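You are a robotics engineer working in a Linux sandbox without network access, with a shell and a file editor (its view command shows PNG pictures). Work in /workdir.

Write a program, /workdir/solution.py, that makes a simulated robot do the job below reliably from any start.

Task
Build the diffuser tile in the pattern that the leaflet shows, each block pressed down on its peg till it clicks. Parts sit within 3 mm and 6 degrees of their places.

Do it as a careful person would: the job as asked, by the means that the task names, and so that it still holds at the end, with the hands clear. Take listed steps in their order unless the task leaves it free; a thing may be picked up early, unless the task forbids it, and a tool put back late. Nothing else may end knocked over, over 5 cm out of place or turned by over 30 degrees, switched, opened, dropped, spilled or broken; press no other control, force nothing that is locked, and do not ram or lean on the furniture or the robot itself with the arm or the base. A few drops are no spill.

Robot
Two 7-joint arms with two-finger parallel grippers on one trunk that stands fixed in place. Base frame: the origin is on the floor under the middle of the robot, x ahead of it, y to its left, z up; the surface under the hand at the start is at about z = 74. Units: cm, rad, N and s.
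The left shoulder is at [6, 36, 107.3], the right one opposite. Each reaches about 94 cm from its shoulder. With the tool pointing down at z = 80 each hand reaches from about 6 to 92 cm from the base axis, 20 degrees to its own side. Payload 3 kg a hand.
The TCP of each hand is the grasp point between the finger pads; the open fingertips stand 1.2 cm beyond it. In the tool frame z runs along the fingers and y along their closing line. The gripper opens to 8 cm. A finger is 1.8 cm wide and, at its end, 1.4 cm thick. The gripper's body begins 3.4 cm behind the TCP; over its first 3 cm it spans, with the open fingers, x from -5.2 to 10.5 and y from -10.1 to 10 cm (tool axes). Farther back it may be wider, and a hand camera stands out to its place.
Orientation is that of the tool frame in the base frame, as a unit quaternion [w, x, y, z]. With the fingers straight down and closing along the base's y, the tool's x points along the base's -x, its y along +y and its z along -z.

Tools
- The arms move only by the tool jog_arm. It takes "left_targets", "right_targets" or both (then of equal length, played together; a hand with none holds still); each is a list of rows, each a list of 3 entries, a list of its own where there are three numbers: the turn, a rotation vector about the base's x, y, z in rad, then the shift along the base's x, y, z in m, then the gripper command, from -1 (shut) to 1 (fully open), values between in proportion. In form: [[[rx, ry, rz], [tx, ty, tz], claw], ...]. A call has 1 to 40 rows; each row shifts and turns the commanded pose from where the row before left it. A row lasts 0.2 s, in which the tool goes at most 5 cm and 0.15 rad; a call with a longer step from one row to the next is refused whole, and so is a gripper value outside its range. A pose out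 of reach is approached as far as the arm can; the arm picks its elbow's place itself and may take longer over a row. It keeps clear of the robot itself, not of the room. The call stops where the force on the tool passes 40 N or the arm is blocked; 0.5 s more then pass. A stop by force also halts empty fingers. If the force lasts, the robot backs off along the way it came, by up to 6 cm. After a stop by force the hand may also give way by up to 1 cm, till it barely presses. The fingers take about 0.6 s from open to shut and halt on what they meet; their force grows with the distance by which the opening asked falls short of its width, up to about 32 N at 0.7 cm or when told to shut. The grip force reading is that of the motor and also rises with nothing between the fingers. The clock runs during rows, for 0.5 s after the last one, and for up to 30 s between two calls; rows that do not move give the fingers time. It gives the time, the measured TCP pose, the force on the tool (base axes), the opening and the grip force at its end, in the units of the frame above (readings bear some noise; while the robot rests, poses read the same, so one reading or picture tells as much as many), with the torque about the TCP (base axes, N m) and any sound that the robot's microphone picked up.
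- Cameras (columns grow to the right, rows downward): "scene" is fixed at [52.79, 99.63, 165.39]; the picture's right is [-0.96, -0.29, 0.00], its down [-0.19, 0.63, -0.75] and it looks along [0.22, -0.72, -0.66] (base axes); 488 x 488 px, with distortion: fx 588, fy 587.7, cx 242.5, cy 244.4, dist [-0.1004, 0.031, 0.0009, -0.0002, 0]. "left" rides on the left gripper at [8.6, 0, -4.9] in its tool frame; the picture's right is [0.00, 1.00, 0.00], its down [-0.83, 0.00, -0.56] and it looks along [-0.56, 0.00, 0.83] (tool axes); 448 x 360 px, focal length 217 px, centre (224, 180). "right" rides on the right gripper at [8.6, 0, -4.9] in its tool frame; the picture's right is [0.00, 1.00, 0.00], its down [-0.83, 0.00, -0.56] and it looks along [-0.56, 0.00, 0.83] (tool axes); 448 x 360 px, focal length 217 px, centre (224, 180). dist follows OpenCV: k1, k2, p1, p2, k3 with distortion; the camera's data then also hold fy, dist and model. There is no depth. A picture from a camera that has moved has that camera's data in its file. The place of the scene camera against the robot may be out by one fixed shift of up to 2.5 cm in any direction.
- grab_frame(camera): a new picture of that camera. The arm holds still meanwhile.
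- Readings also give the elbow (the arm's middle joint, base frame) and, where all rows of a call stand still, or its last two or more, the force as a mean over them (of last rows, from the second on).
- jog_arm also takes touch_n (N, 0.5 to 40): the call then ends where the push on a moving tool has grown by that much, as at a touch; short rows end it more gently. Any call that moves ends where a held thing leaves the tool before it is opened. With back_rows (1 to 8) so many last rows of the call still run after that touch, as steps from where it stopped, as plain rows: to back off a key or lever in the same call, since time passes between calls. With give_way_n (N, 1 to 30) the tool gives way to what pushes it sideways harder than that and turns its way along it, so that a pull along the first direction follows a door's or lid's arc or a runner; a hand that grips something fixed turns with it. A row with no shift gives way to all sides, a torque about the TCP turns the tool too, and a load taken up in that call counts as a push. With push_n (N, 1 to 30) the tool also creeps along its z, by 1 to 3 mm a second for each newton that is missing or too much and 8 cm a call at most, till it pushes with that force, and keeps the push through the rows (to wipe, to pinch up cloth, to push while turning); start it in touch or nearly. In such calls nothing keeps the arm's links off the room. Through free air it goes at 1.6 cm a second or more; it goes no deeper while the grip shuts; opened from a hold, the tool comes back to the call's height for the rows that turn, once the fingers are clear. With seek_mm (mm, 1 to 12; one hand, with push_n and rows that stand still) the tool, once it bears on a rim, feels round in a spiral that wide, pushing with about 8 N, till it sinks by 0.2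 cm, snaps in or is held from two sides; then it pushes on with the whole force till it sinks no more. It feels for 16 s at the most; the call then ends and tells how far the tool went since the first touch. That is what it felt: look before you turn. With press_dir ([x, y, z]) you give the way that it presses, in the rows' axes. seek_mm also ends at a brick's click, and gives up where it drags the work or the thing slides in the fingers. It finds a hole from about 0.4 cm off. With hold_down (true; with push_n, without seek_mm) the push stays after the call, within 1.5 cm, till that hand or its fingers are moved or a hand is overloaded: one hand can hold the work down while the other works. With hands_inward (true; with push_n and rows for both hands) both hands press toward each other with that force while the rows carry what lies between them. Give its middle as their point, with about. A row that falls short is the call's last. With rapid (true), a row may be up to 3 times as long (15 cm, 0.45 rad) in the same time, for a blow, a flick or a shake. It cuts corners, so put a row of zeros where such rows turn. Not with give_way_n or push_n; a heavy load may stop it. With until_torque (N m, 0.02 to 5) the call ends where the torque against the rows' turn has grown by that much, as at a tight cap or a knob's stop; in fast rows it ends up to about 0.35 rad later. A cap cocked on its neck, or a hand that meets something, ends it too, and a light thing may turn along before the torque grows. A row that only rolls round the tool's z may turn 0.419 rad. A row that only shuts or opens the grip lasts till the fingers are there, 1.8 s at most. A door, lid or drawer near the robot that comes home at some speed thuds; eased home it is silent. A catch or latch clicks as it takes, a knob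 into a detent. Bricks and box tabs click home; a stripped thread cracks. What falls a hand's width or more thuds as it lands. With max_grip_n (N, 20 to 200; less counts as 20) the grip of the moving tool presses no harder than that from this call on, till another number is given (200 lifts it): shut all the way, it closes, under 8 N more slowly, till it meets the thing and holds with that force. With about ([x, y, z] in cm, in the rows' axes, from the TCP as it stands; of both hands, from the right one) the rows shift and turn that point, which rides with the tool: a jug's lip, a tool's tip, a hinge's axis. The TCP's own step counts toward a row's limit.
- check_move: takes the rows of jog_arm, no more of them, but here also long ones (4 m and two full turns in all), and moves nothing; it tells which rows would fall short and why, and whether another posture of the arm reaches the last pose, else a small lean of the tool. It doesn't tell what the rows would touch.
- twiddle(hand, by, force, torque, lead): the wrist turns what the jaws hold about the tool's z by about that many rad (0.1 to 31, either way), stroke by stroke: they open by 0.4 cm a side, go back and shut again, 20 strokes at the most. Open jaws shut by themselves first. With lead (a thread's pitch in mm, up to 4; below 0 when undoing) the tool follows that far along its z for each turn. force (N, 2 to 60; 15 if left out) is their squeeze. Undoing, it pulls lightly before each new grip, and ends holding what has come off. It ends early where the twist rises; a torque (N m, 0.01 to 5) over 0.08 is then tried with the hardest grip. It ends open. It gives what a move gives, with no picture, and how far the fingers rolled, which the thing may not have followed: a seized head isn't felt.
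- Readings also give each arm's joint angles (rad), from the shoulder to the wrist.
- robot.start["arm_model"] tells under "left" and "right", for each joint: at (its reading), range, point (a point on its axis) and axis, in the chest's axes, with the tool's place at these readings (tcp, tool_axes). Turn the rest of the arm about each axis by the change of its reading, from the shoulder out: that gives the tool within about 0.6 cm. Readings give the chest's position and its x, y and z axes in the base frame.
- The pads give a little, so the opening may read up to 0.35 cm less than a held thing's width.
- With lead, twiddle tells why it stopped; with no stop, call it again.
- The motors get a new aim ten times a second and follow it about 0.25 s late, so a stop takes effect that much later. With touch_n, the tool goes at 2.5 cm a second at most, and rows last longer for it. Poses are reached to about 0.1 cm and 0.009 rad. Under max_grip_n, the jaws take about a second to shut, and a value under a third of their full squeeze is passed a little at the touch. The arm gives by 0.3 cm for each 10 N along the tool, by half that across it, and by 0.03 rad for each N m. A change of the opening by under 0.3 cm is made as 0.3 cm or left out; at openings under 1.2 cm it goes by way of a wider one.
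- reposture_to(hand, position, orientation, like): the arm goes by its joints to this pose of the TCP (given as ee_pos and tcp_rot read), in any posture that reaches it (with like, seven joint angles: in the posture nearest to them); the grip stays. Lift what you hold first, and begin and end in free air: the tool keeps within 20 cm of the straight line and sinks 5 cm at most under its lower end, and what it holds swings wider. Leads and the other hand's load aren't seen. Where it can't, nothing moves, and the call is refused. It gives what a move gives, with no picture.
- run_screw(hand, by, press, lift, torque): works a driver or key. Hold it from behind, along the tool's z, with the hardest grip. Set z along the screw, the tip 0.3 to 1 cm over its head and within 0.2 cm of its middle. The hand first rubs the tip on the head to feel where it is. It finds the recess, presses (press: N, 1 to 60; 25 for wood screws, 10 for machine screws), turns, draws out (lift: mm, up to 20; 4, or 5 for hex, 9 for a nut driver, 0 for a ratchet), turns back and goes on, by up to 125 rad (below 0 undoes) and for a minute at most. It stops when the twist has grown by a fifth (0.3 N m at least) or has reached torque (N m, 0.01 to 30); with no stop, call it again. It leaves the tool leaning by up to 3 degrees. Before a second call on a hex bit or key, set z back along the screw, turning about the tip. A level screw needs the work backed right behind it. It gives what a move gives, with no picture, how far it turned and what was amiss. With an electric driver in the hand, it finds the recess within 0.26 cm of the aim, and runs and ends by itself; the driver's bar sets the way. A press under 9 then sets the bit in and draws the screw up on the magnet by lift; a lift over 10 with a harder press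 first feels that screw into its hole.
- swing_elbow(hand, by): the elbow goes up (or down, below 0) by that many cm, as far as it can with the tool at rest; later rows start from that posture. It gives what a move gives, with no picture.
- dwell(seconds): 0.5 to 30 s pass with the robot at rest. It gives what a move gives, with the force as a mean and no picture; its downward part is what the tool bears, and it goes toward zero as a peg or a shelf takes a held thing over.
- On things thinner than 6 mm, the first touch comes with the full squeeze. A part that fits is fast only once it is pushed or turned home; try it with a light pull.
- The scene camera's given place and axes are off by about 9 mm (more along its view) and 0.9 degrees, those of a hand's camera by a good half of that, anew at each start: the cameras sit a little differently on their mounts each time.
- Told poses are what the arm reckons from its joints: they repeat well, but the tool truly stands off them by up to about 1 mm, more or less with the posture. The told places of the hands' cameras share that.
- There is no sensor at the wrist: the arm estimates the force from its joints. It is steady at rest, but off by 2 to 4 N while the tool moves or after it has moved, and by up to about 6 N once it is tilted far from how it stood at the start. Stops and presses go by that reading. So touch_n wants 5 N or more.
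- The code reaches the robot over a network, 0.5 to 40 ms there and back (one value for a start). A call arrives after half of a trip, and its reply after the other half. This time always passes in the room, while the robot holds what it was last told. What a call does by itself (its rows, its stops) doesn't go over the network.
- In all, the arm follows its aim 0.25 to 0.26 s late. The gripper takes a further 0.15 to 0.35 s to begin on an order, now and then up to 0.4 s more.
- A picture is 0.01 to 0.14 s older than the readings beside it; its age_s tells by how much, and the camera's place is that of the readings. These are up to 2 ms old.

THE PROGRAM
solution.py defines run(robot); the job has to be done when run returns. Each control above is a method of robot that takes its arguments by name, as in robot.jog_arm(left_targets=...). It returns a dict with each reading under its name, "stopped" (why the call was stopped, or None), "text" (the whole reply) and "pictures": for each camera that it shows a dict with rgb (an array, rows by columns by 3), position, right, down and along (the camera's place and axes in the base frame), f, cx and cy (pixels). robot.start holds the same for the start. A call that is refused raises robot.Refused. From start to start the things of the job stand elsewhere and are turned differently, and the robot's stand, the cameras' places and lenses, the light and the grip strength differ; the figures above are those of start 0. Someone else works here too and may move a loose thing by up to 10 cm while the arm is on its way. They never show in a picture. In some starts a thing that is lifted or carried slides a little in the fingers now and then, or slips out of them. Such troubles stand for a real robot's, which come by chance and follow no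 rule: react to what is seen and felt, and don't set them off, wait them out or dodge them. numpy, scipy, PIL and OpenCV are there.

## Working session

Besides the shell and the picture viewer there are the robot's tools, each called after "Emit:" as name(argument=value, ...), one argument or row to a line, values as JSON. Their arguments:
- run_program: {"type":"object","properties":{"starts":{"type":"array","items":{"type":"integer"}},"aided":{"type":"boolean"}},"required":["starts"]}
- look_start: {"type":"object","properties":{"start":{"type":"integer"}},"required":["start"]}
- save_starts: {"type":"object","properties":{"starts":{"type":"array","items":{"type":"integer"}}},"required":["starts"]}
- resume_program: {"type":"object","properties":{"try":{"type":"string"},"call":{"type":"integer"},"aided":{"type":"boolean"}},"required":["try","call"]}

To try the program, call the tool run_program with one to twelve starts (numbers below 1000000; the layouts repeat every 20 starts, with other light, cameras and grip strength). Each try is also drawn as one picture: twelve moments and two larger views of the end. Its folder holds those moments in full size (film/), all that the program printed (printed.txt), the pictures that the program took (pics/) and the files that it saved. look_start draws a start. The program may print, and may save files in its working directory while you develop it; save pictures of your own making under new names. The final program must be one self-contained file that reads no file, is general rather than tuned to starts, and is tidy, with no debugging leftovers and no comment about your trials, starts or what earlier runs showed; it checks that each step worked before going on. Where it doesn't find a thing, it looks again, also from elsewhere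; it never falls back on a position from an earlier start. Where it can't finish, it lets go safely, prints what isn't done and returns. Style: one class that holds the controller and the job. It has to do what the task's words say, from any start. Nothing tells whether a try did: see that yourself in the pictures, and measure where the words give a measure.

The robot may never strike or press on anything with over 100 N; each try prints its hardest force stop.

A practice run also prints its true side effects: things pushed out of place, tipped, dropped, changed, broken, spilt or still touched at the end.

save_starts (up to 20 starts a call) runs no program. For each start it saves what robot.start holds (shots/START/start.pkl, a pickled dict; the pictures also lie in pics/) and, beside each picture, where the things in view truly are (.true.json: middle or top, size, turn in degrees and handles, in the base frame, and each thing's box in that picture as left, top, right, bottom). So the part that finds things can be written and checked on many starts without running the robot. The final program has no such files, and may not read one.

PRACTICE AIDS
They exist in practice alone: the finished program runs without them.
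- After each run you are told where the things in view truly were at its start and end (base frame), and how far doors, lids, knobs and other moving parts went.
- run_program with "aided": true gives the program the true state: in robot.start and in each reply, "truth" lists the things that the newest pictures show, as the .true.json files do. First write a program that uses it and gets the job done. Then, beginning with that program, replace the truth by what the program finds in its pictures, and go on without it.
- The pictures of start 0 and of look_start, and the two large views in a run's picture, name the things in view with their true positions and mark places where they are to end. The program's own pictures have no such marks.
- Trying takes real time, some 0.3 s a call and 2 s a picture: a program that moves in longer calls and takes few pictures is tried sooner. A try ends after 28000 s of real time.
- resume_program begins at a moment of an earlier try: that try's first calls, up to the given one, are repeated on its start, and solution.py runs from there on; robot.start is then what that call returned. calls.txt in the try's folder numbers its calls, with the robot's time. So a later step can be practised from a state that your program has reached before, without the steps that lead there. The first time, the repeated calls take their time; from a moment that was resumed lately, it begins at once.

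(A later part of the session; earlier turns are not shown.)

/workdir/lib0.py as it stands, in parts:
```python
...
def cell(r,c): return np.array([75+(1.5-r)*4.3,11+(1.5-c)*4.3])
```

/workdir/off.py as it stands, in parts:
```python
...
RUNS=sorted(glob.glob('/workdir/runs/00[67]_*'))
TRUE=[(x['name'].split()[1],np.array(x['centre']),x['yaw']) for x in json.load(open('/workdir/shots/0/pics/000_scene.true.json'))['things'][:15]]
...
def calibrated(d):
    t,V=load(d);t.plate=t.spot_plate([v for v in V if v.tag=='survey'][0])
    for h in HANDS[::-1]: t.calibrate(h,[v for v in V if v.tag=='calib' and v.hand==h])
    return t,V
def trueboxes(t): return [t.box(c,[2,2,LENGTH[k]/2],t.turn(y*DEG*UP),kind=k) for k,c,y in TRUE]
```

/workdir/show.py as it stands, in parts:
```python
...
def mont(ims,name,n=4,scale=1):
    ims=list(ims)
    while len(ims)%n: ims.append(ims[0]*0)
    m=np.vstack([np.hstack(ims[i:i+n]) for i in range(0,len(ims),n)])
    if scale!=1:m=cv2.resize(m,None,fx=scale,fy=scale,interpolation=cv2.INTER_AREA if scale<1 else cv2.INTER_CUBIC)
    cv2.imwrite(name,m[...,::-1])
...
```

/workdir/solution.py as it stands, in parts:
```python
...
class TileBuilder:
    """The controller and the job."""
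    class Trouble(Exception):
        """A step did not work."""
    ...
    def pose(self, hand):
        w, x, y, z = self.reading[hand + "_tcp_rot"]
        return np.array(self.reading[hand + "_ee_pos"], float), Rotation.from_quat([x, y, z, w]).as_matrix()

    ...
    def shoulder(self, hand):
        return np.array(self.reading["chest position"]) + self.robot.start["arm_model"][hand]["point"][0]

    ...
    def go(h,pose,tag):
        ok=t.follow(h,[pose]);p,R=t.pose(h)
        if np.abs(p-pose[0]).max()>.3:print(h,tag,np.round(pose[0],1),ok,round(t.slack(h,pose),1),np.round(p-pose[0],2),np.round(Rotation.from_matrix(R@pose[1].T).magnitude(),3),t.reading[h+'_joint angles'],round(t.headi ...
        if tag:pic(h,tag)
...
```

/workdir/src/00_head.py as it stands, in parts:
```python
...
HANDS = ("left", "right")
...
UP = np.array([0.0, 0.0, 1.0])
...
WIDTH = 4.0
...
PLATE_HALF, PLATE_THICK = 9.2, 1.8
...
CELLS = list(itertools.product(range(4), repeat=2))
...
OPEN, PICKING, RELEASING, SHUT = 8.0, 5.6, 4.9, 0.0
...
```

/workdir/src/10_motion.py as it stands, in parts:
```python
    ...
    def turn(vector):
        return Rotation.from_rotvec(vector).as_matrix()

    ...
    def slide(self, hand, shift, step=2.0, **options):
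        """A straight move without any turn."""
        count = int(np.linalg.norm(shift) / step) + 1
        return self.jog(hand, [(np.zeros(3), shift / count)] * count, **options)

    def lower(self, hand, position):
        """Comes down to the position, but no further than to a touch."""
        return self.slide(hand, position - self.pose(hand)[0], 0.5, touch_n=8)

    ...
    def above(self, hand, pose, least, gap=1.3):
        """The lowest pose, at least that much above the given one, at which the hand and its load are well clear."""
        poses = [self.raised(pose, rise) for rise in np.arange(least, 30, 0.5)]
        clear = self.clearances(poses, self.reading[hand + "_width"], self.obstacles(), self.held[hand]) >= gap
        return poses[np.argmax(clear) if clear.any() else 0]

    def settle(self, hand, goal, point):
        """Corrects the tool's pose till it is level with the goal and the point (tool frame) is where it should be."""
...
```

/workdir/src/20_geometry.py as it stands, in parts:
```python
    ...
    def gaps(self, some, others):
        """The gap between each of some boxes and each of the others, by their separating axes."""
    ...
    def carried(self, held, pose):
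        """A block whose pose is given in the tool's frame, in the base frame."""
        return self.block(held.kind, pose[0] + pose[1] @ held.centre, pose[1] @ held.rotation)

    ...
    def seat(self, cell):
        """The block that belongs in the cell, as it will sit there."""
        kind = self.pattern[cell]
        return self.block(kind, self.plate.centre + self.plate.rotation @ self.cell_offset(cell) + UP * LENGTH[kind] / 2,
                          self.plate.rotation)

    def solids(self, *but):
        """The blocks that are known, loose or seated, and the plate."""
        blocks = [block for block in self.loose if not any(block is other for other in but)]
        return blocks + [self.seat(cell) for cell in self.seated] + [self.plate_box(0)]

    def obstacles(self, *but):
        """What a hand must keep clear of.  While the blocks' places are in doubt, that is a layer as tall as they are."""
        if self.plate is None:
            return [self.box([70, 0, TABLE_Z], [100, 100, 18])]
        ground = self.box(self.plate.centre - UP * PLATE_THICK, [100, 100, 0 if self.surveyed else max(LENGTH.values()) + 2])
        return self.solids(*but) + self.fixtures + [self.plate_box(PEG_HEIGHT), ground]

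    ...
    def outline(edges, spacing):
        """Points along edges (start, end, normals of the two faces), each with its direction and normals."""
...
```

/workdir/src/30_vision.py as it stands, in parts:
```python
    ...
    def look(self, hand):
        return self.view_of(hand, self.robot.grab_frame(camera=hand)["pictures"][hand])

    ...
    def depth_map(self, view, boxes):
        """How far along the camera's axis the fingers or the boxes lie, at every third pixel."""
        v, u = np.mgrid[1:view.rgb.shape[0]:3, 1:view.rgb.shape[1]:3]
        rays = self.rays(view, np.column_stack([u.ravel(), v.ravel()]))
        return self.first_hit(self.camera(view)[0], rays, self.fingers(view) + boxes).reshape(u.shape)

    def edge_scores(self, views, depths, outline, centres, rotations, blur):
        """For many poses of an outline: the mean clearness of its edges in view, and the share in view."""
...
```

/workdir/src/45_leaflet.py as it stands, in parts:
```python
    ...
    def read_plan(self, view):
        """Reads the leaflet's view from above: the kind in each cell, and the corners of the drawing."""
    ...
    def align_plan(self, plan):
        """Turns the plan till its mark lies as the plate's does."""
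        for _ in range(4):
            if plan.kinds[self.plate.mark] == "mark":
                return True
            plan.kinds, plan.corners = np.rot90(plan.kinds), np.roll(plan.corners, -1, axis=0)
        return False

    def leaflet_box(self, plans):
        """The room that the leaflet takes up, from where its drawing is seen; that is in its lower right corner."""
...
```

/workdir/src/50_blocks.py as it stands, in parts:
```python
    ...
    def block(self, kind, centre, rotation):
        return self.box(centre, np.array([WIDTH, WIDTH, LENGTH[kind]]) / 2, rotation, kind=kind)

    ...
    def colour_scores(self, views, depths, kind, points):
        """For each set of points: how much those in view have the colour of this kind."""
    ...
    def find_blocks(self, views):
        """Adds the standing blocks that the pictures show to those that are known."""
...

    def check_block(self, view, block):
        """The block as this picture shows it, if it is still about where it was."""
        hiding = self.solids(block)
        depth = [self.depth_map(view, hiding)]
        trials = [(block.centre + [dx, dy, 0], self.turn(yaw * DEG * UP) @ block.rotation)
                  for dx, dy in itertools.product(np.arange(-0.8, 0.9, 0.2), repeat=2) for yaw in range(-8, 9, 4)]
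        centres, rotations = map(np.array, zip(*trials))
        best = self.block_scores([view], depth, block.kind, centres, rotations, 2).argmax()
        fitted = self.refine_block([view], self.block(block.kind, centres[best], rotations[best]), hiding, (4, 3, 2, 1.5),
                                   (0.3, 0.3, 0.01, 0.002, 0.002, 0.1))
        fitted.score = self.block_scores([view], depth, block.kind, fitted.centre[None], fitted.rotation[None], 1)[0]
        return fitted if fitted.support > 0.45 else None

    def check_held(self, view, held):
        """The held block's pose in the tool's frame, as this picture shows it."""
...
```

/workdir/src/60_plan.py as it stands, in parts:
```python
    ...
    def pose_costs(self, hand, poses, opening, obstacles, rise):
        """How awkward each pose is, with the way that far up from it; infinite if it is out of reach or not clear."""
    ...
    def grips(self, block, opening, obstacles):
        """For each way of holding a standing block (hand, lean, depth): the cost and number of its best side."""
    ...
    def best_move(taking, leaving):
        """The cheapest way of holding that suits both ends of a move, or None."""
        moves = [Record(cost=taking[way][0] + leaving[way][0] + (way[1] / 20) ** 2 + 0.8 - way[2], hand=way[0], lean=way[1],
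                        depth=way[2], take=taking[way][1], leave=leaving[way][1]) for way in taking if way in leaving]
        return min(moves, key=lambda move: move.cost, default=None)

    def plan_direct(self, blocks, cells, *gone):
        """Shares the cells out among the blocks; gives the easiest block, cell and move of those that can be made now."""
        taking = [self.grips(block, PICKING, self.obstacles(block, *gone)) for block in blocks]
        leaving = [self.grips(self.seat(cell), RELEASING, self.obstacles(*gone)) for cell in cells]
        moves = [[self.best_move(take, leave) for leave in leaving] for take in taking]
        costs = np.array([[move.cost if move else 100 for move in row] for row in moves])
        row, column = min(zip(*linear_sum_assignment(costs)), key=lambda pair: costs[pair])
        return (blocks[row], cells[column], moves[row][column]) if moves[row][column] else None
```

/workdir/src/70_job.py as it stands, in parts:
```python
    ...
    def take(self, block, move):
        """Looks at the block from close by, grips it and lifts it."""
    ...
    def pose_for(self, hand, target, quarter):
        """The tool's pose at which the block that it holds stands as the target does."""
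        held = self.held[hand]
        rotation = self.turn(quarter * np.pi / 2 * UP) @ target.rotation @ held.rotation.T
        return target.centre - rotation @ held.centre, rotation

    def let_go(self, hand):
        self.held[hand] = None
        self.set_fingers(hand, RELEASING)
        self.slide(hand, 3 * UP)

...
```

```bash
cd /workdir && cat src/70_job.py off.py t8.py show.py
```

```text
    # ------------------------------------------------------------------ handling

    def forget(self, block):
        self.loose = [other for other in self.loose if other is not block]

    def feel_height(self, hand):
        """Sets the plate's height by touching the top of a standing block with shut fingers."""
        choices = [(block, (block.centre + UP * (block.half[2] + FINGER_TIP), self.grip_pose(block, quarter, 0, 0)[1]))
                   for block in self.loose for quarter in range(4)]
        costs = [self.pose_costs(hand, [self.raised(pose, -0.8)], SHUT, self.obstacles(block), 5)[0]
                 + np.linalg.norm(block.centre - self.plate.centre) / 50 for block, pose in choices]
        for k in np.argsort(costs)[:3]:
            block, pose = choices[k]
            if costs[k] == np.inf:
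                break
            self.go(hand, self.above(hand, pose, 3))
            seen = self.check_block(self.look(hand), block)
            if seen is None:
                continue
            self.set_fingers(hand, SHUT)
            self.follow(hand, [self.raised(pose, 1.2)], 2.0, touch_n=8)
            touched = not self.slide(hand, -2 * UP, 0.15, touch_n=6)
            if touched:
                self.rest(hand, 4, push_n=6)
            rise = self.pose(hand)[0][2] - pose[0][2]
            self.slide(hand, 4 * UP)
            self.set_fingers(hand, OPEN)
            if touched:
                return block.centre[2] - block.half[2] + rise + PLATE_THICK
        return None

    def take(self, block, move):
        """Looks at the block from close by, grips it and lifts it."""
        hand = move.hand
        self.go(hand, self.above(hand, self.grip_pose(block, move.take, move.lean, move.depth), 4.5))
        self.set_fingers(hand, PICKING)
        seen = self.check_block(self.look(hand), block)
        if seen is None:
            raise self.Trouble(f"a {block.kind} block is no longer where it was")
        block.centre, block.rotation = np.append(seen.centre[:2], block.centre[2]), seen.rotation
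        pose = self.grip_pose(block, move.take, move.lean, move.depth)
        if not self.settle(hand, self.raised(pose, self.pose(hand)[0][2] - pose[0][2]), np.zeros(3)):
            raise self.Trouble("the hand could not be lined up with a block")
        if not self.lower(hand, pose[0]):
            raise self.Trouble("the hand met something on its way down to a block")
        self.set_fingers(hand, SHUT)
        if abs(self.reading[hand + "_width"] - WIDTH + 0.1) > 0.35:
            raise self.Trouble(f"the fingers did not close squarely on a {block.kind} block")
        position, rotation = self.pose(hand)
        self.forget(block)
        self.held[hand] = self.block(block.kind, (block.centre - position) @ rotation * [1, 0, 1],
                                     self.attitude(0, move.lean * DEG).T)
        self.slide(hand, self.above(hand, (position, rotation), 1.5)[0] - position)

    def pose_for(self, hand, target, quarter):
        """The tool's pose at which the block that it holds stands as the target does."""
        held = self.held[hand]
        rotation = self.turn(quarter * np.pi / 2 * UP) @ target.rotation @ held.rotation.T
        return target.centre - rotation @ held.centre, rotation

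    def let_go(self, hand):
        self.held[hand] = None
        self.set_fingers(hand, RELEASING)
        self.slide(hand, 3 * UP)

    def mount_block(self, hand, cell, quarter):
        """Carries the held block to its cell, lowers it on the peg and presses it home."""
        for _ in range(4):
            self.go(hand, self.above(hand, self.pose_for(hand, self.seat(cell), quarter), 2))
            view = self.look(hand)
            self.held[hand] = held = self.check_held(view, self.held[hand])
            self.refine_plate(view, held)
            goal = self.pose_for(hand, self.seat(cell), quarter)
            foot = held.centre - held.rotation[:, 2] * held.half[2]
            if not self.settle(hand, self.above(hand, goal, 2, 0.8), foot):
                continue
            self.sounds = []
            self.lower(hand, np.append(self.pose(hand)[0][:2], goal[0][2] + 0.3))
            if self.pose(hand)[0][2] - goal[0][2] < PEG_HEIGHT and self.press(hand):
                self.seated.add(cell)
                self.let_go(hand)
                return
            self.slide(hand, (self.above(hand, goal, 2)[0][2] - self.pose(hand)[0][2]) * UP)
        raise self.Trouble(f"a {self.pattern[cell]} block would not go on its peg")

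    def press(self, hand):
        """Pushes straight down, harder and harder, till the block clicks."""
        for force in (10, 20, 30):
            self.rest(hand, 5, push_n=force, press_dir=[0, 0, -1])
            if any("snap" in sound or "click" in sound for sound in self.sounds):
                return True
        return False

    # ------------------------------------------------------------------ the job

    def prepare(self):
        """Finds the plate, calibrates the cameras on it, reads the leaflet and finds the blocks."""
        self.find_plate()
        circles, views = {}, []
        for hand in sorted(HANDS, key=lambda hand: np.linalg.norm(self.plate.centre - self.shoulder(hand))):
            circles[hand] = self.circle_plate(hand)
            if self.calibrate(hand, circles[hand]):
                self.hands.append(hand)
                if not self.pattern:
                    self.read_leaflet(hand)
                views += self.survey_views(hand)
        if not self.hands:
            raise self.Trouble("the plate could not be measured")
        self.find_blocks(views)
        self.surveyed = True
        heights = {hand: self.feel_height(hand) for hand in self.hands[::-1]}
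        for hand, height in heights.items():
            if height is not None:
                self.plate.centre[2] = height
                self.calibrate(hand, circles[hand], height_known=True)
        self.loose = []
        self.find_blocks(views)

    def build(self):
        for kind in LENGTH:
            while cells := [cell for cell in self.pattern if self.pattern[cell] == kind and cell not in self.seated]:
                plan = self.plan_direct([block for block in self.loose if block.kind == kind], cells)
                if plan is None:
                    raise self.Trouble("no plan")
                block, cell, move = plan
                self.take(block, move)
                self.mount_block(move.hand, cell, move.leave)

    def run(self):
        try:
            self.prepare()
            self.build()
        except self.Trouble as trouble:
            print("Not done:", trouble)
            return
        for hand in HANDS:
            self.park(hand)


def run(robot):
    TileBuilder(robot).run()
import pickle,glob,time,numpy as np,cv2,sys,json
from show import mont
exec(''.join(open(f).read() for f in sorted(glob.glob('/workdir/src/[0-9]*.py'))))
np.set_printoptions(precision=2,suppress=True,linewidth=170)
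class Fake:
    def __init__(s,n): s.start=pickle.load(open(f'/workdir/shots/{n%20}/start.pkl','rb'))
def load(d):
    t=TileBuilder(Fake(int(d.split('start')[1])));V=[]
    for l in pickle.load(open(d+'/log.pkl','rb')):
        t.reading=l['read'];v=t.view_of(l['hand'],l['pic']);v.tag=l['tag'];v.l=l;V.append(v)
    return t,V
RUNS=sorted(glob.glob('/workdir/runs/00[67]_*'))
TRUE=[(x['name'].split()[1],np.array(x['centre']),x['yaw']) for x in json.load(open('/workdir/shots/0/pics/000_scene.true.json'))['things'][:15]]
def draw(t,v,boxes,col=(0,255,0),im=None,s=2):
    if im is None: im=cv2.resize(((v.rgb/255)**.7*255).astype(np.uint8),None,fx=s,fy=s,interpolation=cv2.INTER_CUBIC)
    for b in boxes:
        for a,e,n1,n2 in t.box_edges(b.half):
            P=np.array([a,e])@b.rotation.T+b.centre;d=P[0]-t.camera(v)[0]
            if min(d@b.rotation@n1,d@b.rotation@n2)>0:continue
            u=(t.project(v,P)+.5)*s-.5
            if abs(u).max()<5000:cv2.line(im,tuple((u[0]*16).astype(int).tolist()),tuple((u[1]*16).astype(int).tolist()),col,1,cv2.LINE_AA,4)
    return im
def calibrated(d):
    t,V=load(d);t.plate=t.spot_plate([v for v in V if v.tag=='survey'][0])
    for h in HANDS[::-1]: t.calibrate(h,[v for v in V if v.tag=='calib' and v.hand==h])
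    return t,V
def trueboxes(t): return [t.box(c,[2,2,LENGTH[k]/2],t.turn(y*DEG*UP),kind=k) for k,c,y in TRUE]
from off import *
t,V=calibrated(RUNS[0]);t.hands=list(HANDS)
for d in RUNS:
    t,V=calibrated(d);t.hands=list(HANDS)
    P=[p for p in (t.read_plan(v) for v in V if v.tag=='leaf') if p and t.align_plan(p)]
    if len(P)>1:
        b=t.leaflet_box(P[-2:]);print(b.centre,b.half,b.rotation[:,2])
t.pattern={c:P[0].kinds[c] for c in CELLS if c!=t.plate.mark};t.plate.centre[:]=[75,11,77.4];t.fixtures=[b]
t.loose=trueboxes(t);t.surveyed=True
for kind in LENGTH:
    while cells := [c for c in t.pattern if t.pattern[c] == kind and c not in t.seated]:
        t0=time.time();plan=t.plan_direct([b for b in t.loose if b.kind == kind], cells)
        if not plan: print('no plan',cells);t.seated|=set(cells);t.loose=[b for b in t.loose if b.kind!=kind];break
        b,c,m=plan;p1=t.grip_pose(b,m.take,m.lean,m.depth);p2=t.grip_pose(t.seat(c),m.leave,m.lean,m.depth)
        print(kind,b.centre[:2],c,m.hand,m.lean,m.depth,'cost %.1f'%m.cost,'yaw %.0f %.0f'%(t.heading(m.hand,p1)[0]/DEG,t.heading(m.hand,p2)[0]/DEG),'gap %.2f %.2f'%(t.clearances([p1],PICKING,t.obstacles(b))[0],t.clearances([p2],RELEASING,t.obstacles(b))[0]),'slack %.1f %.1f'%(t.slack(m.hand,p1),t.slack(m.hand,p2)),round(time.time()-t0,1))
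        t.forget(b);t.seated.add(c)
import pickle,cv2,numpy as np,sys
def mont(ims,name,n=4,scale=1):
    ims=list(ims)
    while len(ims)%n: ims.append(ims[0]*0)
    m=np.vstack([np.hstack(ims[i:i+n]) for i in range(0,len(ims),n)])
    if scale!=1:m=cv2.resize(m,None,fx=scale,fy=scale,interpolation=cv2.INTER_AREA if scale<1 else cv2.INTER_CUBIC)
    cv2.imwrite(name,m[...,::-1])
if __name__=='__main__':
    L=pickle.load(open(sys.argv[1]+'/log.pkl','rb'))
    mont([cv2.rotate(l['pic']['rgb'],cv2.ROTATE_180) for l in L],'v/a.png',5,.65)
```

View /workdir/start0/pics/000_scene.png

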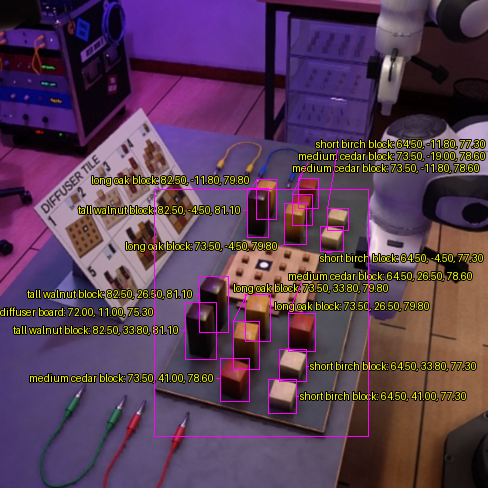

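```bash
cd /workdir && python - <<'E'
import re
p='src/60_plan.py';s=open(p).read()
i=s.index('    def plan_direct')
s=s[:i]+'''    def plan_direct(self, blocks, cells):
        """The easiest block, cell and move that can be made now, such that the other blocks also get a cell."""
        leaving = [self.grips(self.seat(cell), RELEASING, self.obstacles()) for cell in cells]

        def moves(*gone):
            taking = [self.grips(block, PICKING, self.obstacles(block, *gone)) for block in blocks]
            table = [[self.best_move(take, leave) for leave in leaving] for take in taking]
            return table, np.array([[move.cost if move else 100 for move in row] for row in table])

        (now, costs), (_, later) = moves(), moves(*blocks)

        def total(pair):
            rest = np.delete(np.delete(later, pair[0], 0), pair[1], 1)
            return 1.2 * costs[pair] + rest[linear_sum_assignment(rest)].sum()

        row, column = min(zip(*np.nonzero(costs < 100)), key=total, default=(0, 0))
        return (blocks[row], cells[column], now[row][column]) if now[row][column] else None
'''
open(p,'w').write(s)
E
python t8.py
```

```text
[107.34  18.37  86.8 ] [24.08 17.06  1.  ] [-0.87  0.12  0.47]
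[108.14  13.31  86.46] [23.88 16.91  1.  ] [-0.8   0.31  0.51]
[104.54   5.73  86.75] [23.49 16.64  1.  ] [-0.87 -0.12  0.49]
[105.48  10.7   87.04] [24.26 17.19  1.  ] [-0.86 -0.19  0.47]
[103.81  10.32  86.85] [23.44 16.6   1.  ] [-0.86 -0.12  0.49]
[105.45   2.6   86.89] [23.84 16.89  1.  ] [-0.87  0.01  0.49]
birch [64.5 -4.5] (0, 1) left 0 0.3 cost 3.1 yaw -8 -0 gap 0.70 0.60 slack 9.0 12.2 0.3
birch [ 64.5 -11.8] (1, 0) left 0 0.3 cost 2.7 yaw -4 -90 gap 1.75 0.60 slack 4.7 6.6 0.2
birch [64.5 41. ] (1, 3) left 0 0.3 cost 3.1 yaw -1 -90 gap 0.70 0.60 slack 21.4 11.0 0.1
no plan [(3, 2)]
cedar [64.5 26.5] (2, 3) left 5 0.8 cost 1.8 yaw -3 -0 gap 2.03 1.26 slack 22.7 8.7 0.3
cedar [ 73.5 -19. ] (0, 2) right 10 0.8 cost 2.1 yaw 91 90 gap 3.42 1.21 slack 11.5 3.0 0.2
cedar [ 73.5 -11.8] (1, 1) right -5 0.3 cost 3.8 yaw 93 180 gap 0.50 0.93 slack 8.2 1.5 0.1
cedar [73.5 41. ] (3, 0) left 20 0.8 cost 3.9 yaw -97 -90 gap 3.19 1.00 slack 10.9 1.1 0.1
oak [ 82.5 -11.8] (0, 0) right 10 0.8 cost 2.6 yaw 85 90 gap 2.20 1.21 slack 1.6 8.0 0.2
oak [73.5 -4.5] (3, 1) left 10 0.3 cost 3.0 yaw 1 -0 gap 0.83 0.86 slack 4.8 3.7 0.2
oak [73.5 33.8] (0, 3) left -5 0.8 cost 2.5 yaw 5 -90 gap 0.46 1.54 slack 11.3 14.9 0.2
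oak [73.5 26.5] (2, 2) left 0 0.8 cost 1.8 yaw 4 -90 gap 1.29 1.30 slack 12.4 5.9 0.1
walnut [82.5 33.8] (1, 2) left 0 0.8 cost 1.8 yaw -92 -0 gap 3.03 1.40 slack 4.1 10.0 0.2
walnut [82.5 26.5] (3, 3) left 5 0.8 cost 1.8 yaw -7 -0 gap 3.16 1.54 slack 5.3 4.7 0.1
walnut [82.5 -4.5] (2, 0) right 20 0.8 cost 2.8 yaw 0 -0 gap 2.38 1.18 slack 3.8 4.4 0.0
```

```bash
cd /workdir && cat > t9.py <<'E'
from off import *
t,V=calibrated(RUNS[0]);t.hands=list(HANDS)
P=[p for p in (t.read_plan(v) for v in V if v.tag=='leaf') if p and t.align_plan(p)]
t.pattern={c:P[0].kinds[c] for c in CELLS if c!=t.plate.mark};t.plate.centre[:]=[75,11,77.4];t.fixtures=[t.leaflet_box(P[-2:])]
t.loose=trueboxes(t);t.surveyed=True
B=[b for b in t.loose if b.kind=='birch']
for b in B:
    for gone in ([],B):
        g=t.grips(b,PICKING,t.obstacles(b,*gone));print(b.centre,len(gone),[(k[0][0],k[1],k[2],round(float(v[0]),1),int(v[1])) for k,v in g.items() if k[2]<.6])
for c in t.pattern:
    if t.pattern[c]=='birch':
        g=t.grips(t.seat(c),RELEASING,t.obstacles());print(c,[(k[0][0],k[1],k[2],round(float(v[0]),1),int(v[1])) for k,v in g.items()])
E
python t9.py
```

```text
[64.5 -4.5 77.3] 0 [('l', -25, 0.55, 1.5, 3), ('l', -25, 0.3, 1.5, 3), ('l', -20, 0.55, 1.5, 3), ('l', -20, 0.3, 1.4, 3), ('l', -15, 0.55, 1.5, 3), ('l', -15, 0.3, 1.4, 3), ('l', -10, 0.55, 1.4, 3), ('l', -10, 0.3, 1.3, 3), ('l', -5, 0.55, 1.9, 1), ('l', -5, 0.3, 1.3, 1), ('l', 0, 0.55, 1.6, 1), ('l', 0, 0.3, 1.2, 1), ('l', 5, 0.55, 1.3, 1), ('l', 5, 0.3, 1.1, 1), ('l', 10, 0.55, 1.4, 1), ('l', 10, 0.3, 1.2, 1), ('l', 15, 0.55, 1.4, 1), ('l', 15, 0.3, 1.3, 1), ('l', 20, 0.55, 1.4, 1), ('l', 20, 0.3, 1.4, 1), ('l', 25, 0.55, 1.5, 1), ('l', 25, 0.3, 1.4, 1), ('r', -25, 0.55, 1.5, 3), ('r', -25, 0.3, 1.4, 3), ('r', -20, 0.55, 1.5, 3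), ('r', -20, 0.3, 1.4, 3), ('r', -15, 0.55, 1.5, 3), ('r', -15, 0.3, 1.4, 3), ('r', -10, 0.55, 1.4, 3), ('r', -10, 0.3, 1.3, 3), ('r', -5, 0.55, 1.9, 1), ('r', -5, 0.3, 1.3, 1), ('r', 0, 0.55, 1.6, 1), ('r', 0, 0.3, 1.2, 1), ('r', 5, 0.55, 1.3, 1), ('r', 5, 0.3, 1.1, 1), ('r', 10, 0.55, 1.4, 1), ('r', 10, 0.3, 1.3, 1), ('r', 15, 0.55, 1.4, 1), ('r', 15, 0.3, 1.3, 1), ('r', 20, 0.55, 1.5, 1), ('r', 20, 0.3, 1.4, 1), ('r', 25, 0.55, 1.5, 1), ('r', 25, 0.3, 1.4, 1)]
[64.5 -4.5 77.3] 4 [('l', -25, 0.55, 0.9, 3), ('l', -25, 0.3, 0.9, 3), ('l', -20, 0.55, 0.9, 3), ('l', -20, 0.3, 0.9, 3), ('l', -15, 0.55, 1.0, 3), ('l', -15, 0.3, 0.9, 3), ('l', -10, 0.55, 1.4, 1), ('l', -10, 0.3, 1.2, 3), ('l', -5, 0.55, 1.0, 1), ('l', -5, 0.3, 1.0, 1), ('l', 0, 0.55, 0.8, 1), ('l', 0, 0.3, 0.8, 1), ('l', 5, 0.55, 0.8, 1), ('l', 5, 0.3, 0.8, 1), ('l', 10, 0.55, 0.8, 1), ('l', 10, 0.3, 0.8, 1), ('l', 15, 0.55, 0.8, 1), ('l', 15, 0.3, 0.8, 1), ('l', 20, 0.55, 0.8, 1), ('l', 20, 0.3, 0.8, 1), ('l', 25, 0.55, 0.9, 1), ('l', 25, 0.3, 0.8, 1), ('r', -25, 0.55, 0.9, 3), ('r', -25, 0.3, 0.9, 3), ('r', -20, 0.55, 0.9, 3), ('r', -20, 0.3, 0.9, 3), ('r', -15, 0.55, 0.9, 3), ('r', -15, 0.3, 0.9, 3), ('r', -10, 0.55, 1.4, 3), ('r', -10, 0.3, 1.2, 3), ('r', -5, 0.55, 1.0, 1), ('r', -5, 0.3, 1.0, 1), ('r', 0, 0.55, 0.8, 1), ('r', 0, 0.3, 0.8, 1), ('r', 5, 0.55, 0.8, 1), ('r', 5, 0.3, 0.8, 1), ('r', 10, 0.55, 0.8, 1), ('r', 10, 0.3, 0.8, 1), ('r', 15, 0.55, 0.8, 1), ('r', 15, 0.3, 0.8, 1), ('r', 20, 0.55, 0.9, 1), ('r', 20, 0.3, 0.8, 1), ('r', 25, 0.55, 0.9, 1), ('r', 25, 0.3, 0.8, 1)]
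[64.5 33.8 77.3] 0 []
[64.5 33.8 77.3] 4 []
[ 64.5 -11.8  77.3] 0 [('l', -25, 0.55, 1.6, 3), ('l', -25, 0.3, 1.5, 3), ('l', -20, 0.55, 1.6, 3), ('l', -20, 0.3, 1.5, 3), ('l', -15, 0.55, 1.6, 3), ('l', -15, 0.3, 1.4, 3), ('l', -10, 0.55, 1.5, 3), ('l', -10, 0.3, 1.4, 3), ('l', -5, 0.55, 1.4, 3), ('l', -5, 0.3, 1.2, 3), ('l', 0, 0.55, 1.6, 1), ('l', 0, 0.3, 1.2, 1), ('l', 5, 0.55, 1.4, 1), ('l', 5, 0.3, 1.2, 1), ('l', 10, 0.55, 1.4, 1), ('l', 10, 0.3, 1.3, 1), ('l', 15, 0.55, 1.5, 1), ('l', 15, 0.3, 1.4, 1), ('l', 20, 0.55, 1.6, 1), ('l', 20, 0.3, 1.5, 1), ('l', 25, 0.55, 1.6, 1), ('l', 25, 0.3, 1.5, 1), ('r', -25, 0.55, 1.6, 3), ('r', -25, 0.3, 1.6, 3), ('r', -20, 0.55, 1.6, 3), ('r', -20, 0.3, 1.5, 3), ('r', -15, 0.55, 1.6, 3), ('r', -15, 0.3, 1.5, 3), ('r', -10, 0.55, 1.5, 3), ('r', -10, 0.3, 1.4, 3), ('r', -5, 0.55, 1.4, 3), ('r', -5, 0.3, 1.3, 3), ('r', 0, 0.55, 1.6, 1), ('r', 0, 0.3, 1.2, 1), ('r', 5, 0.55, 1.4, 1), ('r', 5, 0.3, 1.2, 1), ('r', 10, 0.55, 1.4, 1), ('r', 10, 0.3, 1.3, 1), ('r', 15, 0.55, 1.5, 1), ('r', 15, 0.3, 1.4, 1), ('r', 20, 0.55, 1.5, 1), ('r', 20, 0.3, 1.5, 1), ('r', 25, 0.55, 1.6, 1), ('r', 25, 0.3, 1.5, 1)]
[ 64.5 -11.8  77.3] 4 [('l', -25, 0.55, 0.9, 3), ('l', -25, 0.3, 0.9, 3), ('l', -20, 0.55, 0.9, 3), ('l', -20, 0.3, 0.9, 3), ('l', -15, 0.55, 0.9, 3), ('l', -15, 0.3, 0.9, 3), ('l', -10, 0.55, 0.9, 3), ('l', -10, 0.3, 0.9, 3), ('l', -5, 0.55, 0.9, 3), ('l', -5, 0.3, 0.9, 3), ('l', 0, 0.55, 0.8, 1), ('l', 0, 0.3, 0.8, 1), ('l', 5, 0.55, 0.8, 1), ('l', 5, 0.3, 0.8, 1), ('l', 10, 0.55, 0.8, 1), ('l', 10, 0.3, 0.8, 1), ('l', 15, 0.55, 0.8, 1), ('l', 15, 0.3, 0.8, 1), ('l', 20, 0.55, 0.9, 1), ('l', 20, 0.3, 0.8, 1), ('l', 25, 0.55, 0.9, 1), ('l', 25, 0.3, 0.8, 1), ('r', -25, 0.55, 0.9, 3), ('r', -25, 0.3, 0.9, 3), ('r', -20, 0.55, 0.9, 3), ('r',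 -20, 0.3, 0.9, 3), ('r', -15, 0.55, 0.9, 3), ('r', -15, 0.3, 0.9, 3), ('r', -10, 0.55, 0.9, 3), ('r', -10, 0.3, 0.9, 3), ('r', -5, 0.55, 0.9, 1), ('r', -5, 0.3, 0.9, 1), ('r', 0, 0.55, 0.8, 1), ('r', 0, 0.3, 0.8, 1), ('r', 5, 0.55, 0.8, 1), ('r', 5, 0.3, 0.8, 1), ('r', 10, 0.55, 0.8, 1), ('r', 10, 0.3, 0.8, 1), ('r', 15, 0.55, 0.8, 1), ('r', 15, 0.3, 0.8, 1), ('r', 20, 0.55, 0.8, 1), ('r', 20, 0.3, 0.8, 1), ('r', 25, 0.55, 0.9, 1), ('r', 25, 0.3, 0.8, 1)]
[64.5 41.  77.3] 0 [('l', -20, 0.3, 2.6, 3), ('l', -15, 0.55, 1.6, 1), ('l', -15, 0.3, 1.5, 1), ('l', -10, 0.55, 1.5, 1), ('l', -10, 0.3, 1.4, 1), ('l', -5, 0.55, 1.4, 1), ('l', -5, 0.3, 1.2, 1), ('l', 0, 0.55, 1.6, 1), ('l', 0, 0.3, 1.2, 1), ('l', 5, 0.55, 1.8, 3), ('l', 5, 0.3, 1.3, 1), ('l', 10, 0.55, 2.4, 1), ('l', 10, 0.3, 1.5, 1), ('l', 15, 0.55, 2.5, 1), ('l', 15, 0.3, 1.7, 1), ('l', 20, 0.3, 2.2, 1)]
[64.5 41.  77.3] 4 [('l', -25, 0.55, 1.2, 3), ('l', -25, 0.3, 1.2, 3), ('l', -20, 0.55, 1.2, 3), ('l', -20, 0.3, 1.2, 3), ('l', -15, 0.55, 1.2, 3), ('l', -15, 0.3, 1.2, 3), ('l', -10, 0.55, 1.0, 1), ('l', -10, 0.3, 1.0, 1), ('l', -5, 0.55, 0.9, 1), ('l', -5, 0.3, 0.9, 1), ('l', 0, 0.55, 0.8, 1), ('l', 0, 0.3, 0.8, 1), ('l', 5, 0.55, 0.8, 1), ('l', 5, 0.3, 0.8, 1), ('l', 10, 0.55, 0.8, 1), ('l', 10, 0.3, 0.8, 1), ('l', 15, 0.55, 0.8, 1), ('l', 15, 0.3, 0.8, 1), ('l', 20, 0.55, 0.8, 1), ('l', 20, 0.3, 0.8, 1), ('l', 25, 0.55, 0.9, 1), ('l', 25, 0.3, 0.8, 1)]
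(0, 1) [('l', -25, 0.3, 2.0, 3), ('l', -20, 0.3, 1.9, 0), ('l', -15, 0.3, 1.7, 3), ('l', -10, 0.3, 1.6, 3), ('l', -5, 0.55, 2.3, 0), ('l', -5, 0.3, 1.5, 0), ('l', 0, 0.55, 1.9, 3), ('l', 0, 0.3, 1.3, 3), ('l', 5, 0.55, 2.3, 0), ('l', 5, 0.3, 1.5, 0), ('l', 10, 0.3, 1.6, 3), ('l', 15, 0.3, 1.7, 3), ('l', 20, 0.3, 1.9, 0), ('l', 25, 0.3, 2.0, 3), ('r', -25, 0.3, 2.1, 2), ('r', -20, 0.3, 1.9, 2), ('r', -15, 0.3, 1.8, 2), ('r', -10, 0.3, 1.6, 2), ('r', -5, 0.55, 2.4, 2), ('r', -5, 0.3, 1.5, 2), ('r', 0, 0.55, 2.0, 1), ('r', 0, 0.3, 1.4, 1), ('r', 5, 0.55, 2.3, 1), ('r', 5, 0.3, 1.5, 1), ('r', 10, 0.3, 1.6, 1), ('r', 15, 0.3, 1.7, 1), ('r', 20, 0.3, 1.9, 1), ('r', 25, 0.3, 2.0, 1)]
(1, 0) [('l', -15, 0.3, 1.7, 3), ('l', -10, 0.3, 1.6, 3), ('l', -5, 0.55, 2.3, 3), ('l', -5, 0.3, 1.5, 3), ('l', 0, 0.55, 1.9, 3), ('l', 0, 0.3, 1.3, 3), ('l', 5, 0.55, 2.3, 3), ('l', 5, 0.3, 1.5, 3), ('l', 10, 0.3, 1.6, 3), ('l', 15, 0.3, 1.7, 3), ('l', 20, 0.3, 1.9, 3), ('l', 25, 0.3, 2.0, 3), ('r', -5, 0.55, 3.1, 1), ('r', -5, 0.3, 2.2, 1), ('r', 0, 0.55, 2.2, 1), ('r', 0, 0.3, 1.6, 1), ('r', 5, 0.3, 1.7, 1)]
(1, 3) [('l', -25, 0.3, 2.0, 3), ('l', -20, 0.3, 1.9, 3), ('l', -15, 0.3, 1.7, 3), ('l', -10, 0.3, 1.6, 3), ('l', -5, 0.55, 2.3, 3), ('l', -5, 0.3, 1.5, 3), ('l', 0, 0.55, 1.9, 3), ('l', 0, 0.3, 1.3, 3), ('l', 5, 0.55, 3.0, 1), ('l', 5, 0.3, 1.6, 3), ('l', 10, 0.3, 2.3, 1), ('l', 15, 0.3, 2.4, 1), ('l', 20, 0.3, 2.6, 1), ('l', 25, 0.3, 2.7, 1)]
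(3, 2) [('l', -25, 0.3, 2.1, 2), ('l', -20, 0.3, 2.0, 2), ('l', -15, 0.3, 1.9, 2), ('l', -10, 0.3, 1.7, 2), ('l', -5, 0.55, 2.5, 2), ('l', -5, 0.3, 1.7, 2), ('l', 0, 0.55, 2.5, 3), ('l', 0, 0.3, 1.9, 3), ('l', 5, 0.55, 2.4, 0), ('l', 5, 0.3, 1.5, 0), ('l', 10, 0.3, 1.6, 0), ('l', 15, 0.3, 1.7, 0), ('l', 20, 0.3, 1.9, 0), ('l', 25, 0.3, 2.0, 0)]
```

```bash
cd /workdir && cat > t10.py <<'E'
from off import *
ims=[]
for d in RUNS:
    t,V=calibrated(d);t.plate.centre[2]=77.4
    t.loose=trueboxes(t);t.pattern={}
    S=[v for v in V if v.tag in('survey','calib')]
    g=np.mgrid[-28:22:0.5,-46:46:0.5];spots=t.plate.centre[:2]+g.reshape(2,-1).T
    pts=np.column_stack([spots,np.full(len(spots),t.floor)])[:,None]
    D=[t.depth_map(v,t.solids()) for v in S]
    sc=t.colour_scores(S,D,'board',pts).reshape(g.shape[1:])
    ims.append(np.repeat((sc*255).astype(np.uint8)[::-1,::-1,None],3,2))
mont(ims,'v/a.png',2,3)
print([ (k,c[:2],round(y,1)) for k,c,y in TRUE])
E
python t10.py
```

```text
[('walnut', array([82.5, 26.5]), -97.0), ('walnut', array([82.5, -4.5]), -90.0), ('walnut', array([82.5, 33.8]), -92.0), ('oak', array([ 82.5, -11.8]), -95.0), ('oak', array([73.5, 26.5]), -86.0), ('oak', array([73.5, -4.5]), -89.0), ('oak', array([73.5, 33.8]), -85.0), ('cedar', array([ 73.5, -11.8]), -87.0), ('cedar', array([73.5, 41. ]), -97.0), ('cedar', array([ 73.5, -19. ]), -89.0), ('cedar', array([64.5, 26.5]), -93.0), ('birch', array([64.5, -4.5]), -98.0), ('birch', array([64.5, 33.8]), -95.0), ('birch', array([ 64.5, -11.8]), -94.0), ('birch', array([64.5, 41. ]), -91.0)]
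```

View /workdir/v/a.png

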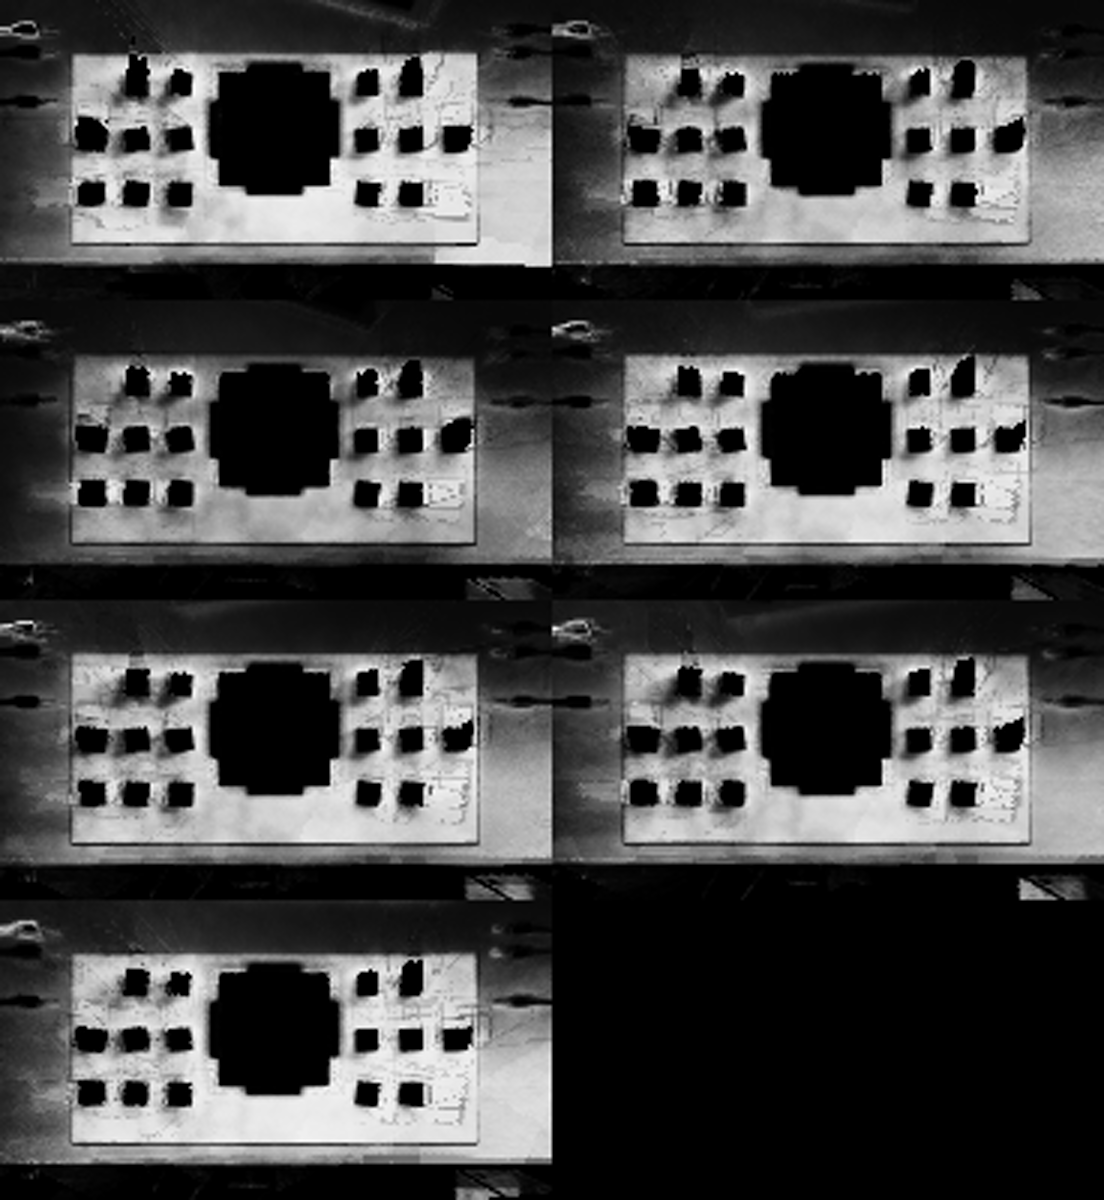

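```bash
cd /workdir && python - <<'E'
p='src/50_blocks.py';s=open(p).read()
s=s.replace('''    def check_block(self''','''    def find_free_spots(self, views):
        """Follows the board's four edges; gives places on it where a block can be set down."""
        solids, (centre, rotation) = self.solids(), (self.plate.centre - UP * PLATE_THICK, self.plate.rotation)
        depths = [self.depth_map(view, solids) for view in views]
        line = self.outline([((0, -14, 0), (0, 14, 0), UP, UP)], 0.5)
        extents = []
        for quarter in range(4):
            turned = self.turn(quarter * np.pi / 2 * UP) @ rotation
            distances = max((solid.centre - centre) @ turned[:, 0] + solid.half[0] for solid in solids) + np.arange(0.6, 15, 0.1)
            scores = self.edge_scores(views, depths, line, centre + np.outer(distances, turned[:, 0]),
                                      np.tile(turned, (len(distances), 1, 1)), 1)[0]
            extents.append(distances[np.argmax(scores > max(0.25, 0.6 * scores.max()))] - 0.8 * WIDTH)
        grid = itertools.product(np.linspace(-extents[2], extents[0], 9), np.linspace(-extents[3], extents[1], 21), [0])
        return [centre + rotation @ spot for spot in grid if np.abs(spot).max() > PLATE_HALF + 1.3 * WIDTH]

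    def check_block(self''')
open(p,'w').write(s)
E
cat > t10.py <<'E'
from off import *
for d in RUNS:
    t,V=calibrated(d)
    t.loose=trueboxes(t);t.pattern={}
    S=[v for v in V if v.tag in('survey',)]
    sp=np.array(t.find_free_spots(S));print(len(S),sp.min(0)-3.2,sp.max(0)+3.2,len(sp))
E
python t10.py
```

```text
8 [ 56.37 -22.7   72.28] [85.13 44.51 78.68] 117
8 [ 56.01 -22.35  72.35] [85.44 44.59 78.75] 117
8 [ 55.93 -22.36  72.23] [85.51 44.41 78.63] 117
8 [ 56.24 -22.62  72.28] [85.16 44.42 78.68] 117
8 [ 56.38 -22.63  72.47] [85.32 44.54 78.87] 117
8 [ 56.3  -22.55  72.34] [85.3  44.37 78.74] 117
8 [ 56.32 -22.54  72.31] [85.74 44.46 78.71] 117
```

```bash
cd /workdir && python - <<'E'
p='src/60_plan.py';s=open(p).read()
s=s.replace("def plan_direct(self, blocks, cells):","def plan_direct(self, blocks, cells, *without):")
s=s.replace("RELEASING, self.obstacles()) for cell in cells]","RELEASING, self.obstacles(*without)) for cell in cells]")
s=s.replace("self.obstacles(block, *gone)) for block in blocks]","self.obstacles(block, *gone, *without)) for block in blocks]")
s+='''
    def plan_aside(self, blocks, cells):
        """A block that stands badly or is in the way, and the move that takes it up."""
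        places = np.array([box.centre for box in blocks + [self.seat(cell) for cell in cells]])
        choices = []
        for block in self.loose:
            distance = np.linalg.norm((places - block.centre)[:, :2], axis=1).min()
            taking = self.grips(block, PICKING, self.obstacles(block)) if distance < 14 else {}
            if taking:
                move = self.best_move(taking, taking)
                frees = self.plan_direct(blocks, cells, block) is not None
                choices.append((30 * block.moves - 20 * frees + distance + move.cost, block, move))
        if not choices:
            raise self.Trouble(f"no {blocks[0].kind} block can be reached")
        _, block, move = min(choices, key=lambda choice: choice[0])
        return block, None, move
'''
open(p,'w').write(s)
p='src/50_blocks.py';s=open(p).read()
s=s.replace("rotation, kind=kind)","rotation, kind=kind, moves=0)")
open(p,'w').write(s)
p='src/70_job.py';s=open(p).read()
s=s.replace('''    def mount_block(self''','''    def set_down(self, hand):
        """Stands the held block on a free part of the board."""
        held = self.held[hand]
        middle = np.mean([self.shoulder(other) for other in HANDS], axis=0)
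        choices = []
        for spot in self.free_spots:
            room = min([np.linalg.norm((block.centre - spot)[:2]) for block in self.loose] + [13])
            target = self.block(held.kind, spot + UP * held.half[2], self.plate.rotation)
            if room > 6 and self.gaps([target], self.solids()).min() > 1.5:
                choices += [(np.linalg.norm(spot - middle) / 6 - room / 2, target, quarter) for quarter in range(4)]
        poses = [self.pose_for(hand, target, quarter) for _, target, quarter in choices]
        costs = self.pose_costs(hand, poses, RELEASING, self.obstacles(), 6) + [choice[0] for choice in choices]
        if not np.isfinite(costs).any():
            raise self.Trouble("there is no place to set a block down")
        _, target, quarter = choices[costs.argmin()]
        self.go(hand, self.above(hand, poses[costs.argmin()], 2))
        self.held[hand] = self.check_held(self.look(hand), held)
        goal = self.pose_for(hand, target, quarter)
        self.settle(hand, self.above(hand, goal, 2), np.zeros(3))
        self.lower(hand, goal[0] + 0.5 * UP)
        self.slide(hand, -2 * UP, 0.15, touch_n=6)
        target.centre[:2] = self.carried(self.held[hand], self.pose(hand)).centre[:2]
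        target.moves = held.moves + 1
        self.loose.append(target)
        self.let_go(hand)

    def mount_block(self''')
s=s.replace('''        self.slide(hand, self.above(hand, (position, rotation), 1.5)[0] - position)''','''        self.held[hand].moves = block.moves
        self.slide(hand, self.above(hand, (position, rotation), 1.5)[0] - position)''')
s=s.replace('''        self.loose = []
        self.find_blocks(views)
''','''        self.loose = []
        self.find_blocks(views)
        self.free_spots = self.find_free_spots(views)
''')
i=s.index("                plan = self.plan_direct(");j=s.index("    def run(self)")
s=s[:i]+'''                blocks = [block for block in self.loose if block.kind == kind]
                block, cell, move = self.plan_direct(blocks, cells) or self.plan_aside(blocks, cells)
                self.take(block, move)
                if cell:
                    self.mount_block(move.hand, cell, move.leave)
                else:
                    self.set_down(move.hand)

'''+s[j:]
open(p,'w').write(s)
E
cat > src/dev_wrap.py <<'E'


# ---------------------------------------------------------------- development only
import pickle, time, traceback
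np.set_printoptions(precision=2, suppress=True, linewidth=170)


def _short(x):
    if isinstance(x, Record):
        d = vars(x)
        if 'centre' in d:
            r = d['rotation']
            return f"<{d.get('kind', 'plate')} {d['centre']} yaw{(np.degrees(np.arctan2(r[1, 0], r[0, 0])) + 45) % 90 - 45:.1f} z{r[:, 2]}" + ''.join(f" {k}={d[k]:.2f}" for k in ('support', 'score') if k in d) + '>'
        if 'rgb' in d:
            return f"<view {d.get('n')}>"
        return '<' + ' '.join(f"{k}={_short(v)}" for k, v in d.items()) + '>'
    if isinstance(x, tuple) and len(x) == 2 and isinstance(x[1], np.ndarray) and x[1].shape == (3, 3):
        return f"({x[0]} yaw{np.degrees(np.arctan2(-x[1][0, 1], x[1][1, 1])):.0f} ax{x[1][:, 2]})"
    if isinstance(x, (list, tuple)):
        return '[' + ', '.join(_short(y) for y in x) + ']' if len(x) < 5 else f'[{len(x)} items]'
    if isinstance(x, float):
        return f'{x:.2f}'
    return str(x)


class _Robot:
    def __init__(s, robot):
        s.r, s.start, s.Refused, s.n, s.truth, s.pics = robot, robot.start, robot.Refused, 0, None, 0

    def __getattr__(s, name):
        def call(**kw):
            s.n += 1
            r = getattr(s.r, name)(**kw)
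            if r.get('truth'):
                s.truth = r['truth']
            if name != 'grab_frame':
                h = 'left' if 'left_targets' in kw or kw.get('hand') == 'left' else 'right'
                rows = kw.get(h + '_targets', [])
                extra = [l for l in r['text'].splitlines() if not l.startswith(('left_', 'right_', 'chest', 'time_s', 'stops so far'))]
                print(f"      #{s.n} t{r['time_s']:.0f} {h[0]} {len(rows)}r", {k: v for k, v in kw.items() if 'targets' not in k} or '', np.array(r[h + '_ee_pos']), 'F', np.array(r[h + '_force']), 'w', r[h + '_width'], r[h + '_finger_force'], ('STOP ' + str(r['stopped'])[:90]) if r['stopped'] else '', [e[:110] for e in extra if e.strip() and str(r['stopped'])[:30] not in e] or '')
            return r
        return call


def _trace(name):
    inner = getattr(TileBuilder, name)

    def outer(self, *a, **k):
        if name in _ENTER:
            print(f'>> {name}', *map(_short, a))
        t0 = time.process_time()
        r = inner(self, *a, **k)
        if name not in _ENTER or r is not None:
            print(f'   {name}', *([] if name in _ENTER else map(_short, a[:2])), '->', _short(r), f'({time.process_time() - t0:.1f}s)')
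        if name in ('calibrate', 'refine_plate', 'find_plate'):
            print('     plate', _short(self.plate), self.mount[a[0]] if name == 'calibrate' else '')
        if name in ('find_blocks', 'survey'):
            for b in self.loose:
                print('     ', _short(b))
        return r
    setattr(TileBuilder, name, outer)


_ENTER = ('take', 'mount_block', 'set_down', 'feel_height', 'find_plate', 'read_leaflet', 'circle_plate', 'survey_views', 'recover', 'survey', 'tamp', 'inspect', 'unhand')
for _n in _ENTER + ('calibrate', 'refine_plate', 'check_block', 'check_held', 'find_blocks', 'settle', 'press', 'plan_aside', 'find_fallen', 'hole_end', 'seen_seated'):
    if hasattr(TileBuilder, _n):
        _trace(_n)
_look = TileBuilder.look
_LOG = []


def _looked(self, hand):
    v = _look(self, hand)
    v.n = len(_LOG)
    state = pickle.dumps({k: x for k, x in vars(self).items() if k not in ('robot', 'reading', 'views', 'circles')}) if self.pattern else None
    d = {k: x for k, x in vars(v).items() if k not in ('smooth', 'maps')}
    d['rgb'] = v.rgb.astype(np.uint8)
    _LOG.append(dict(view=d, state=state, truth=self.robot.truth, call=self.robot.n, reading={k: x for k, x in self.reading.items() if k not in ('pictures', 'arm_model', 'truth')}))
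    print(f'      #{self.robot.n} look {hand} view {v.n}')
    return v


TileBuilder.look = _looked
_init = TileBuilder.Trouble.__init__


def _trouble(self, *a):
    print('!! TROUBLE', *a)
    _init(self, *a)


TileBuilder.Trouble.__init__ = _trouble


def run(robot):
    t = TileBuilder(_Robot(robot))
    t0 = time.time()
    try:
        t.run()
    except Exception:
        traceback.print_exc(file=__import__('sys').stdout)
    pickle.dump(_LOG, open('log.pkl', 'wb'))
    print('END seated', len(t.seated), 'calls', t.robot.n, 'views', len(_LOG), 'real', round(time.time() - t0), 'cpu', round(time.process_time()))
E
cat > mk.sh <<'E'
#!/bin/bash
cd /workdir; if [ "$1" = final ]; then cat src/[0-9]*.py > solution.py; else cat src/[0-9]*.py src/dev_wrap.py > solution.py; fi; python -c "import solution" && wc -l solution.py
E
chmod +x mk.sh; ./mk.sh
```

```text
1193 solution.py
```

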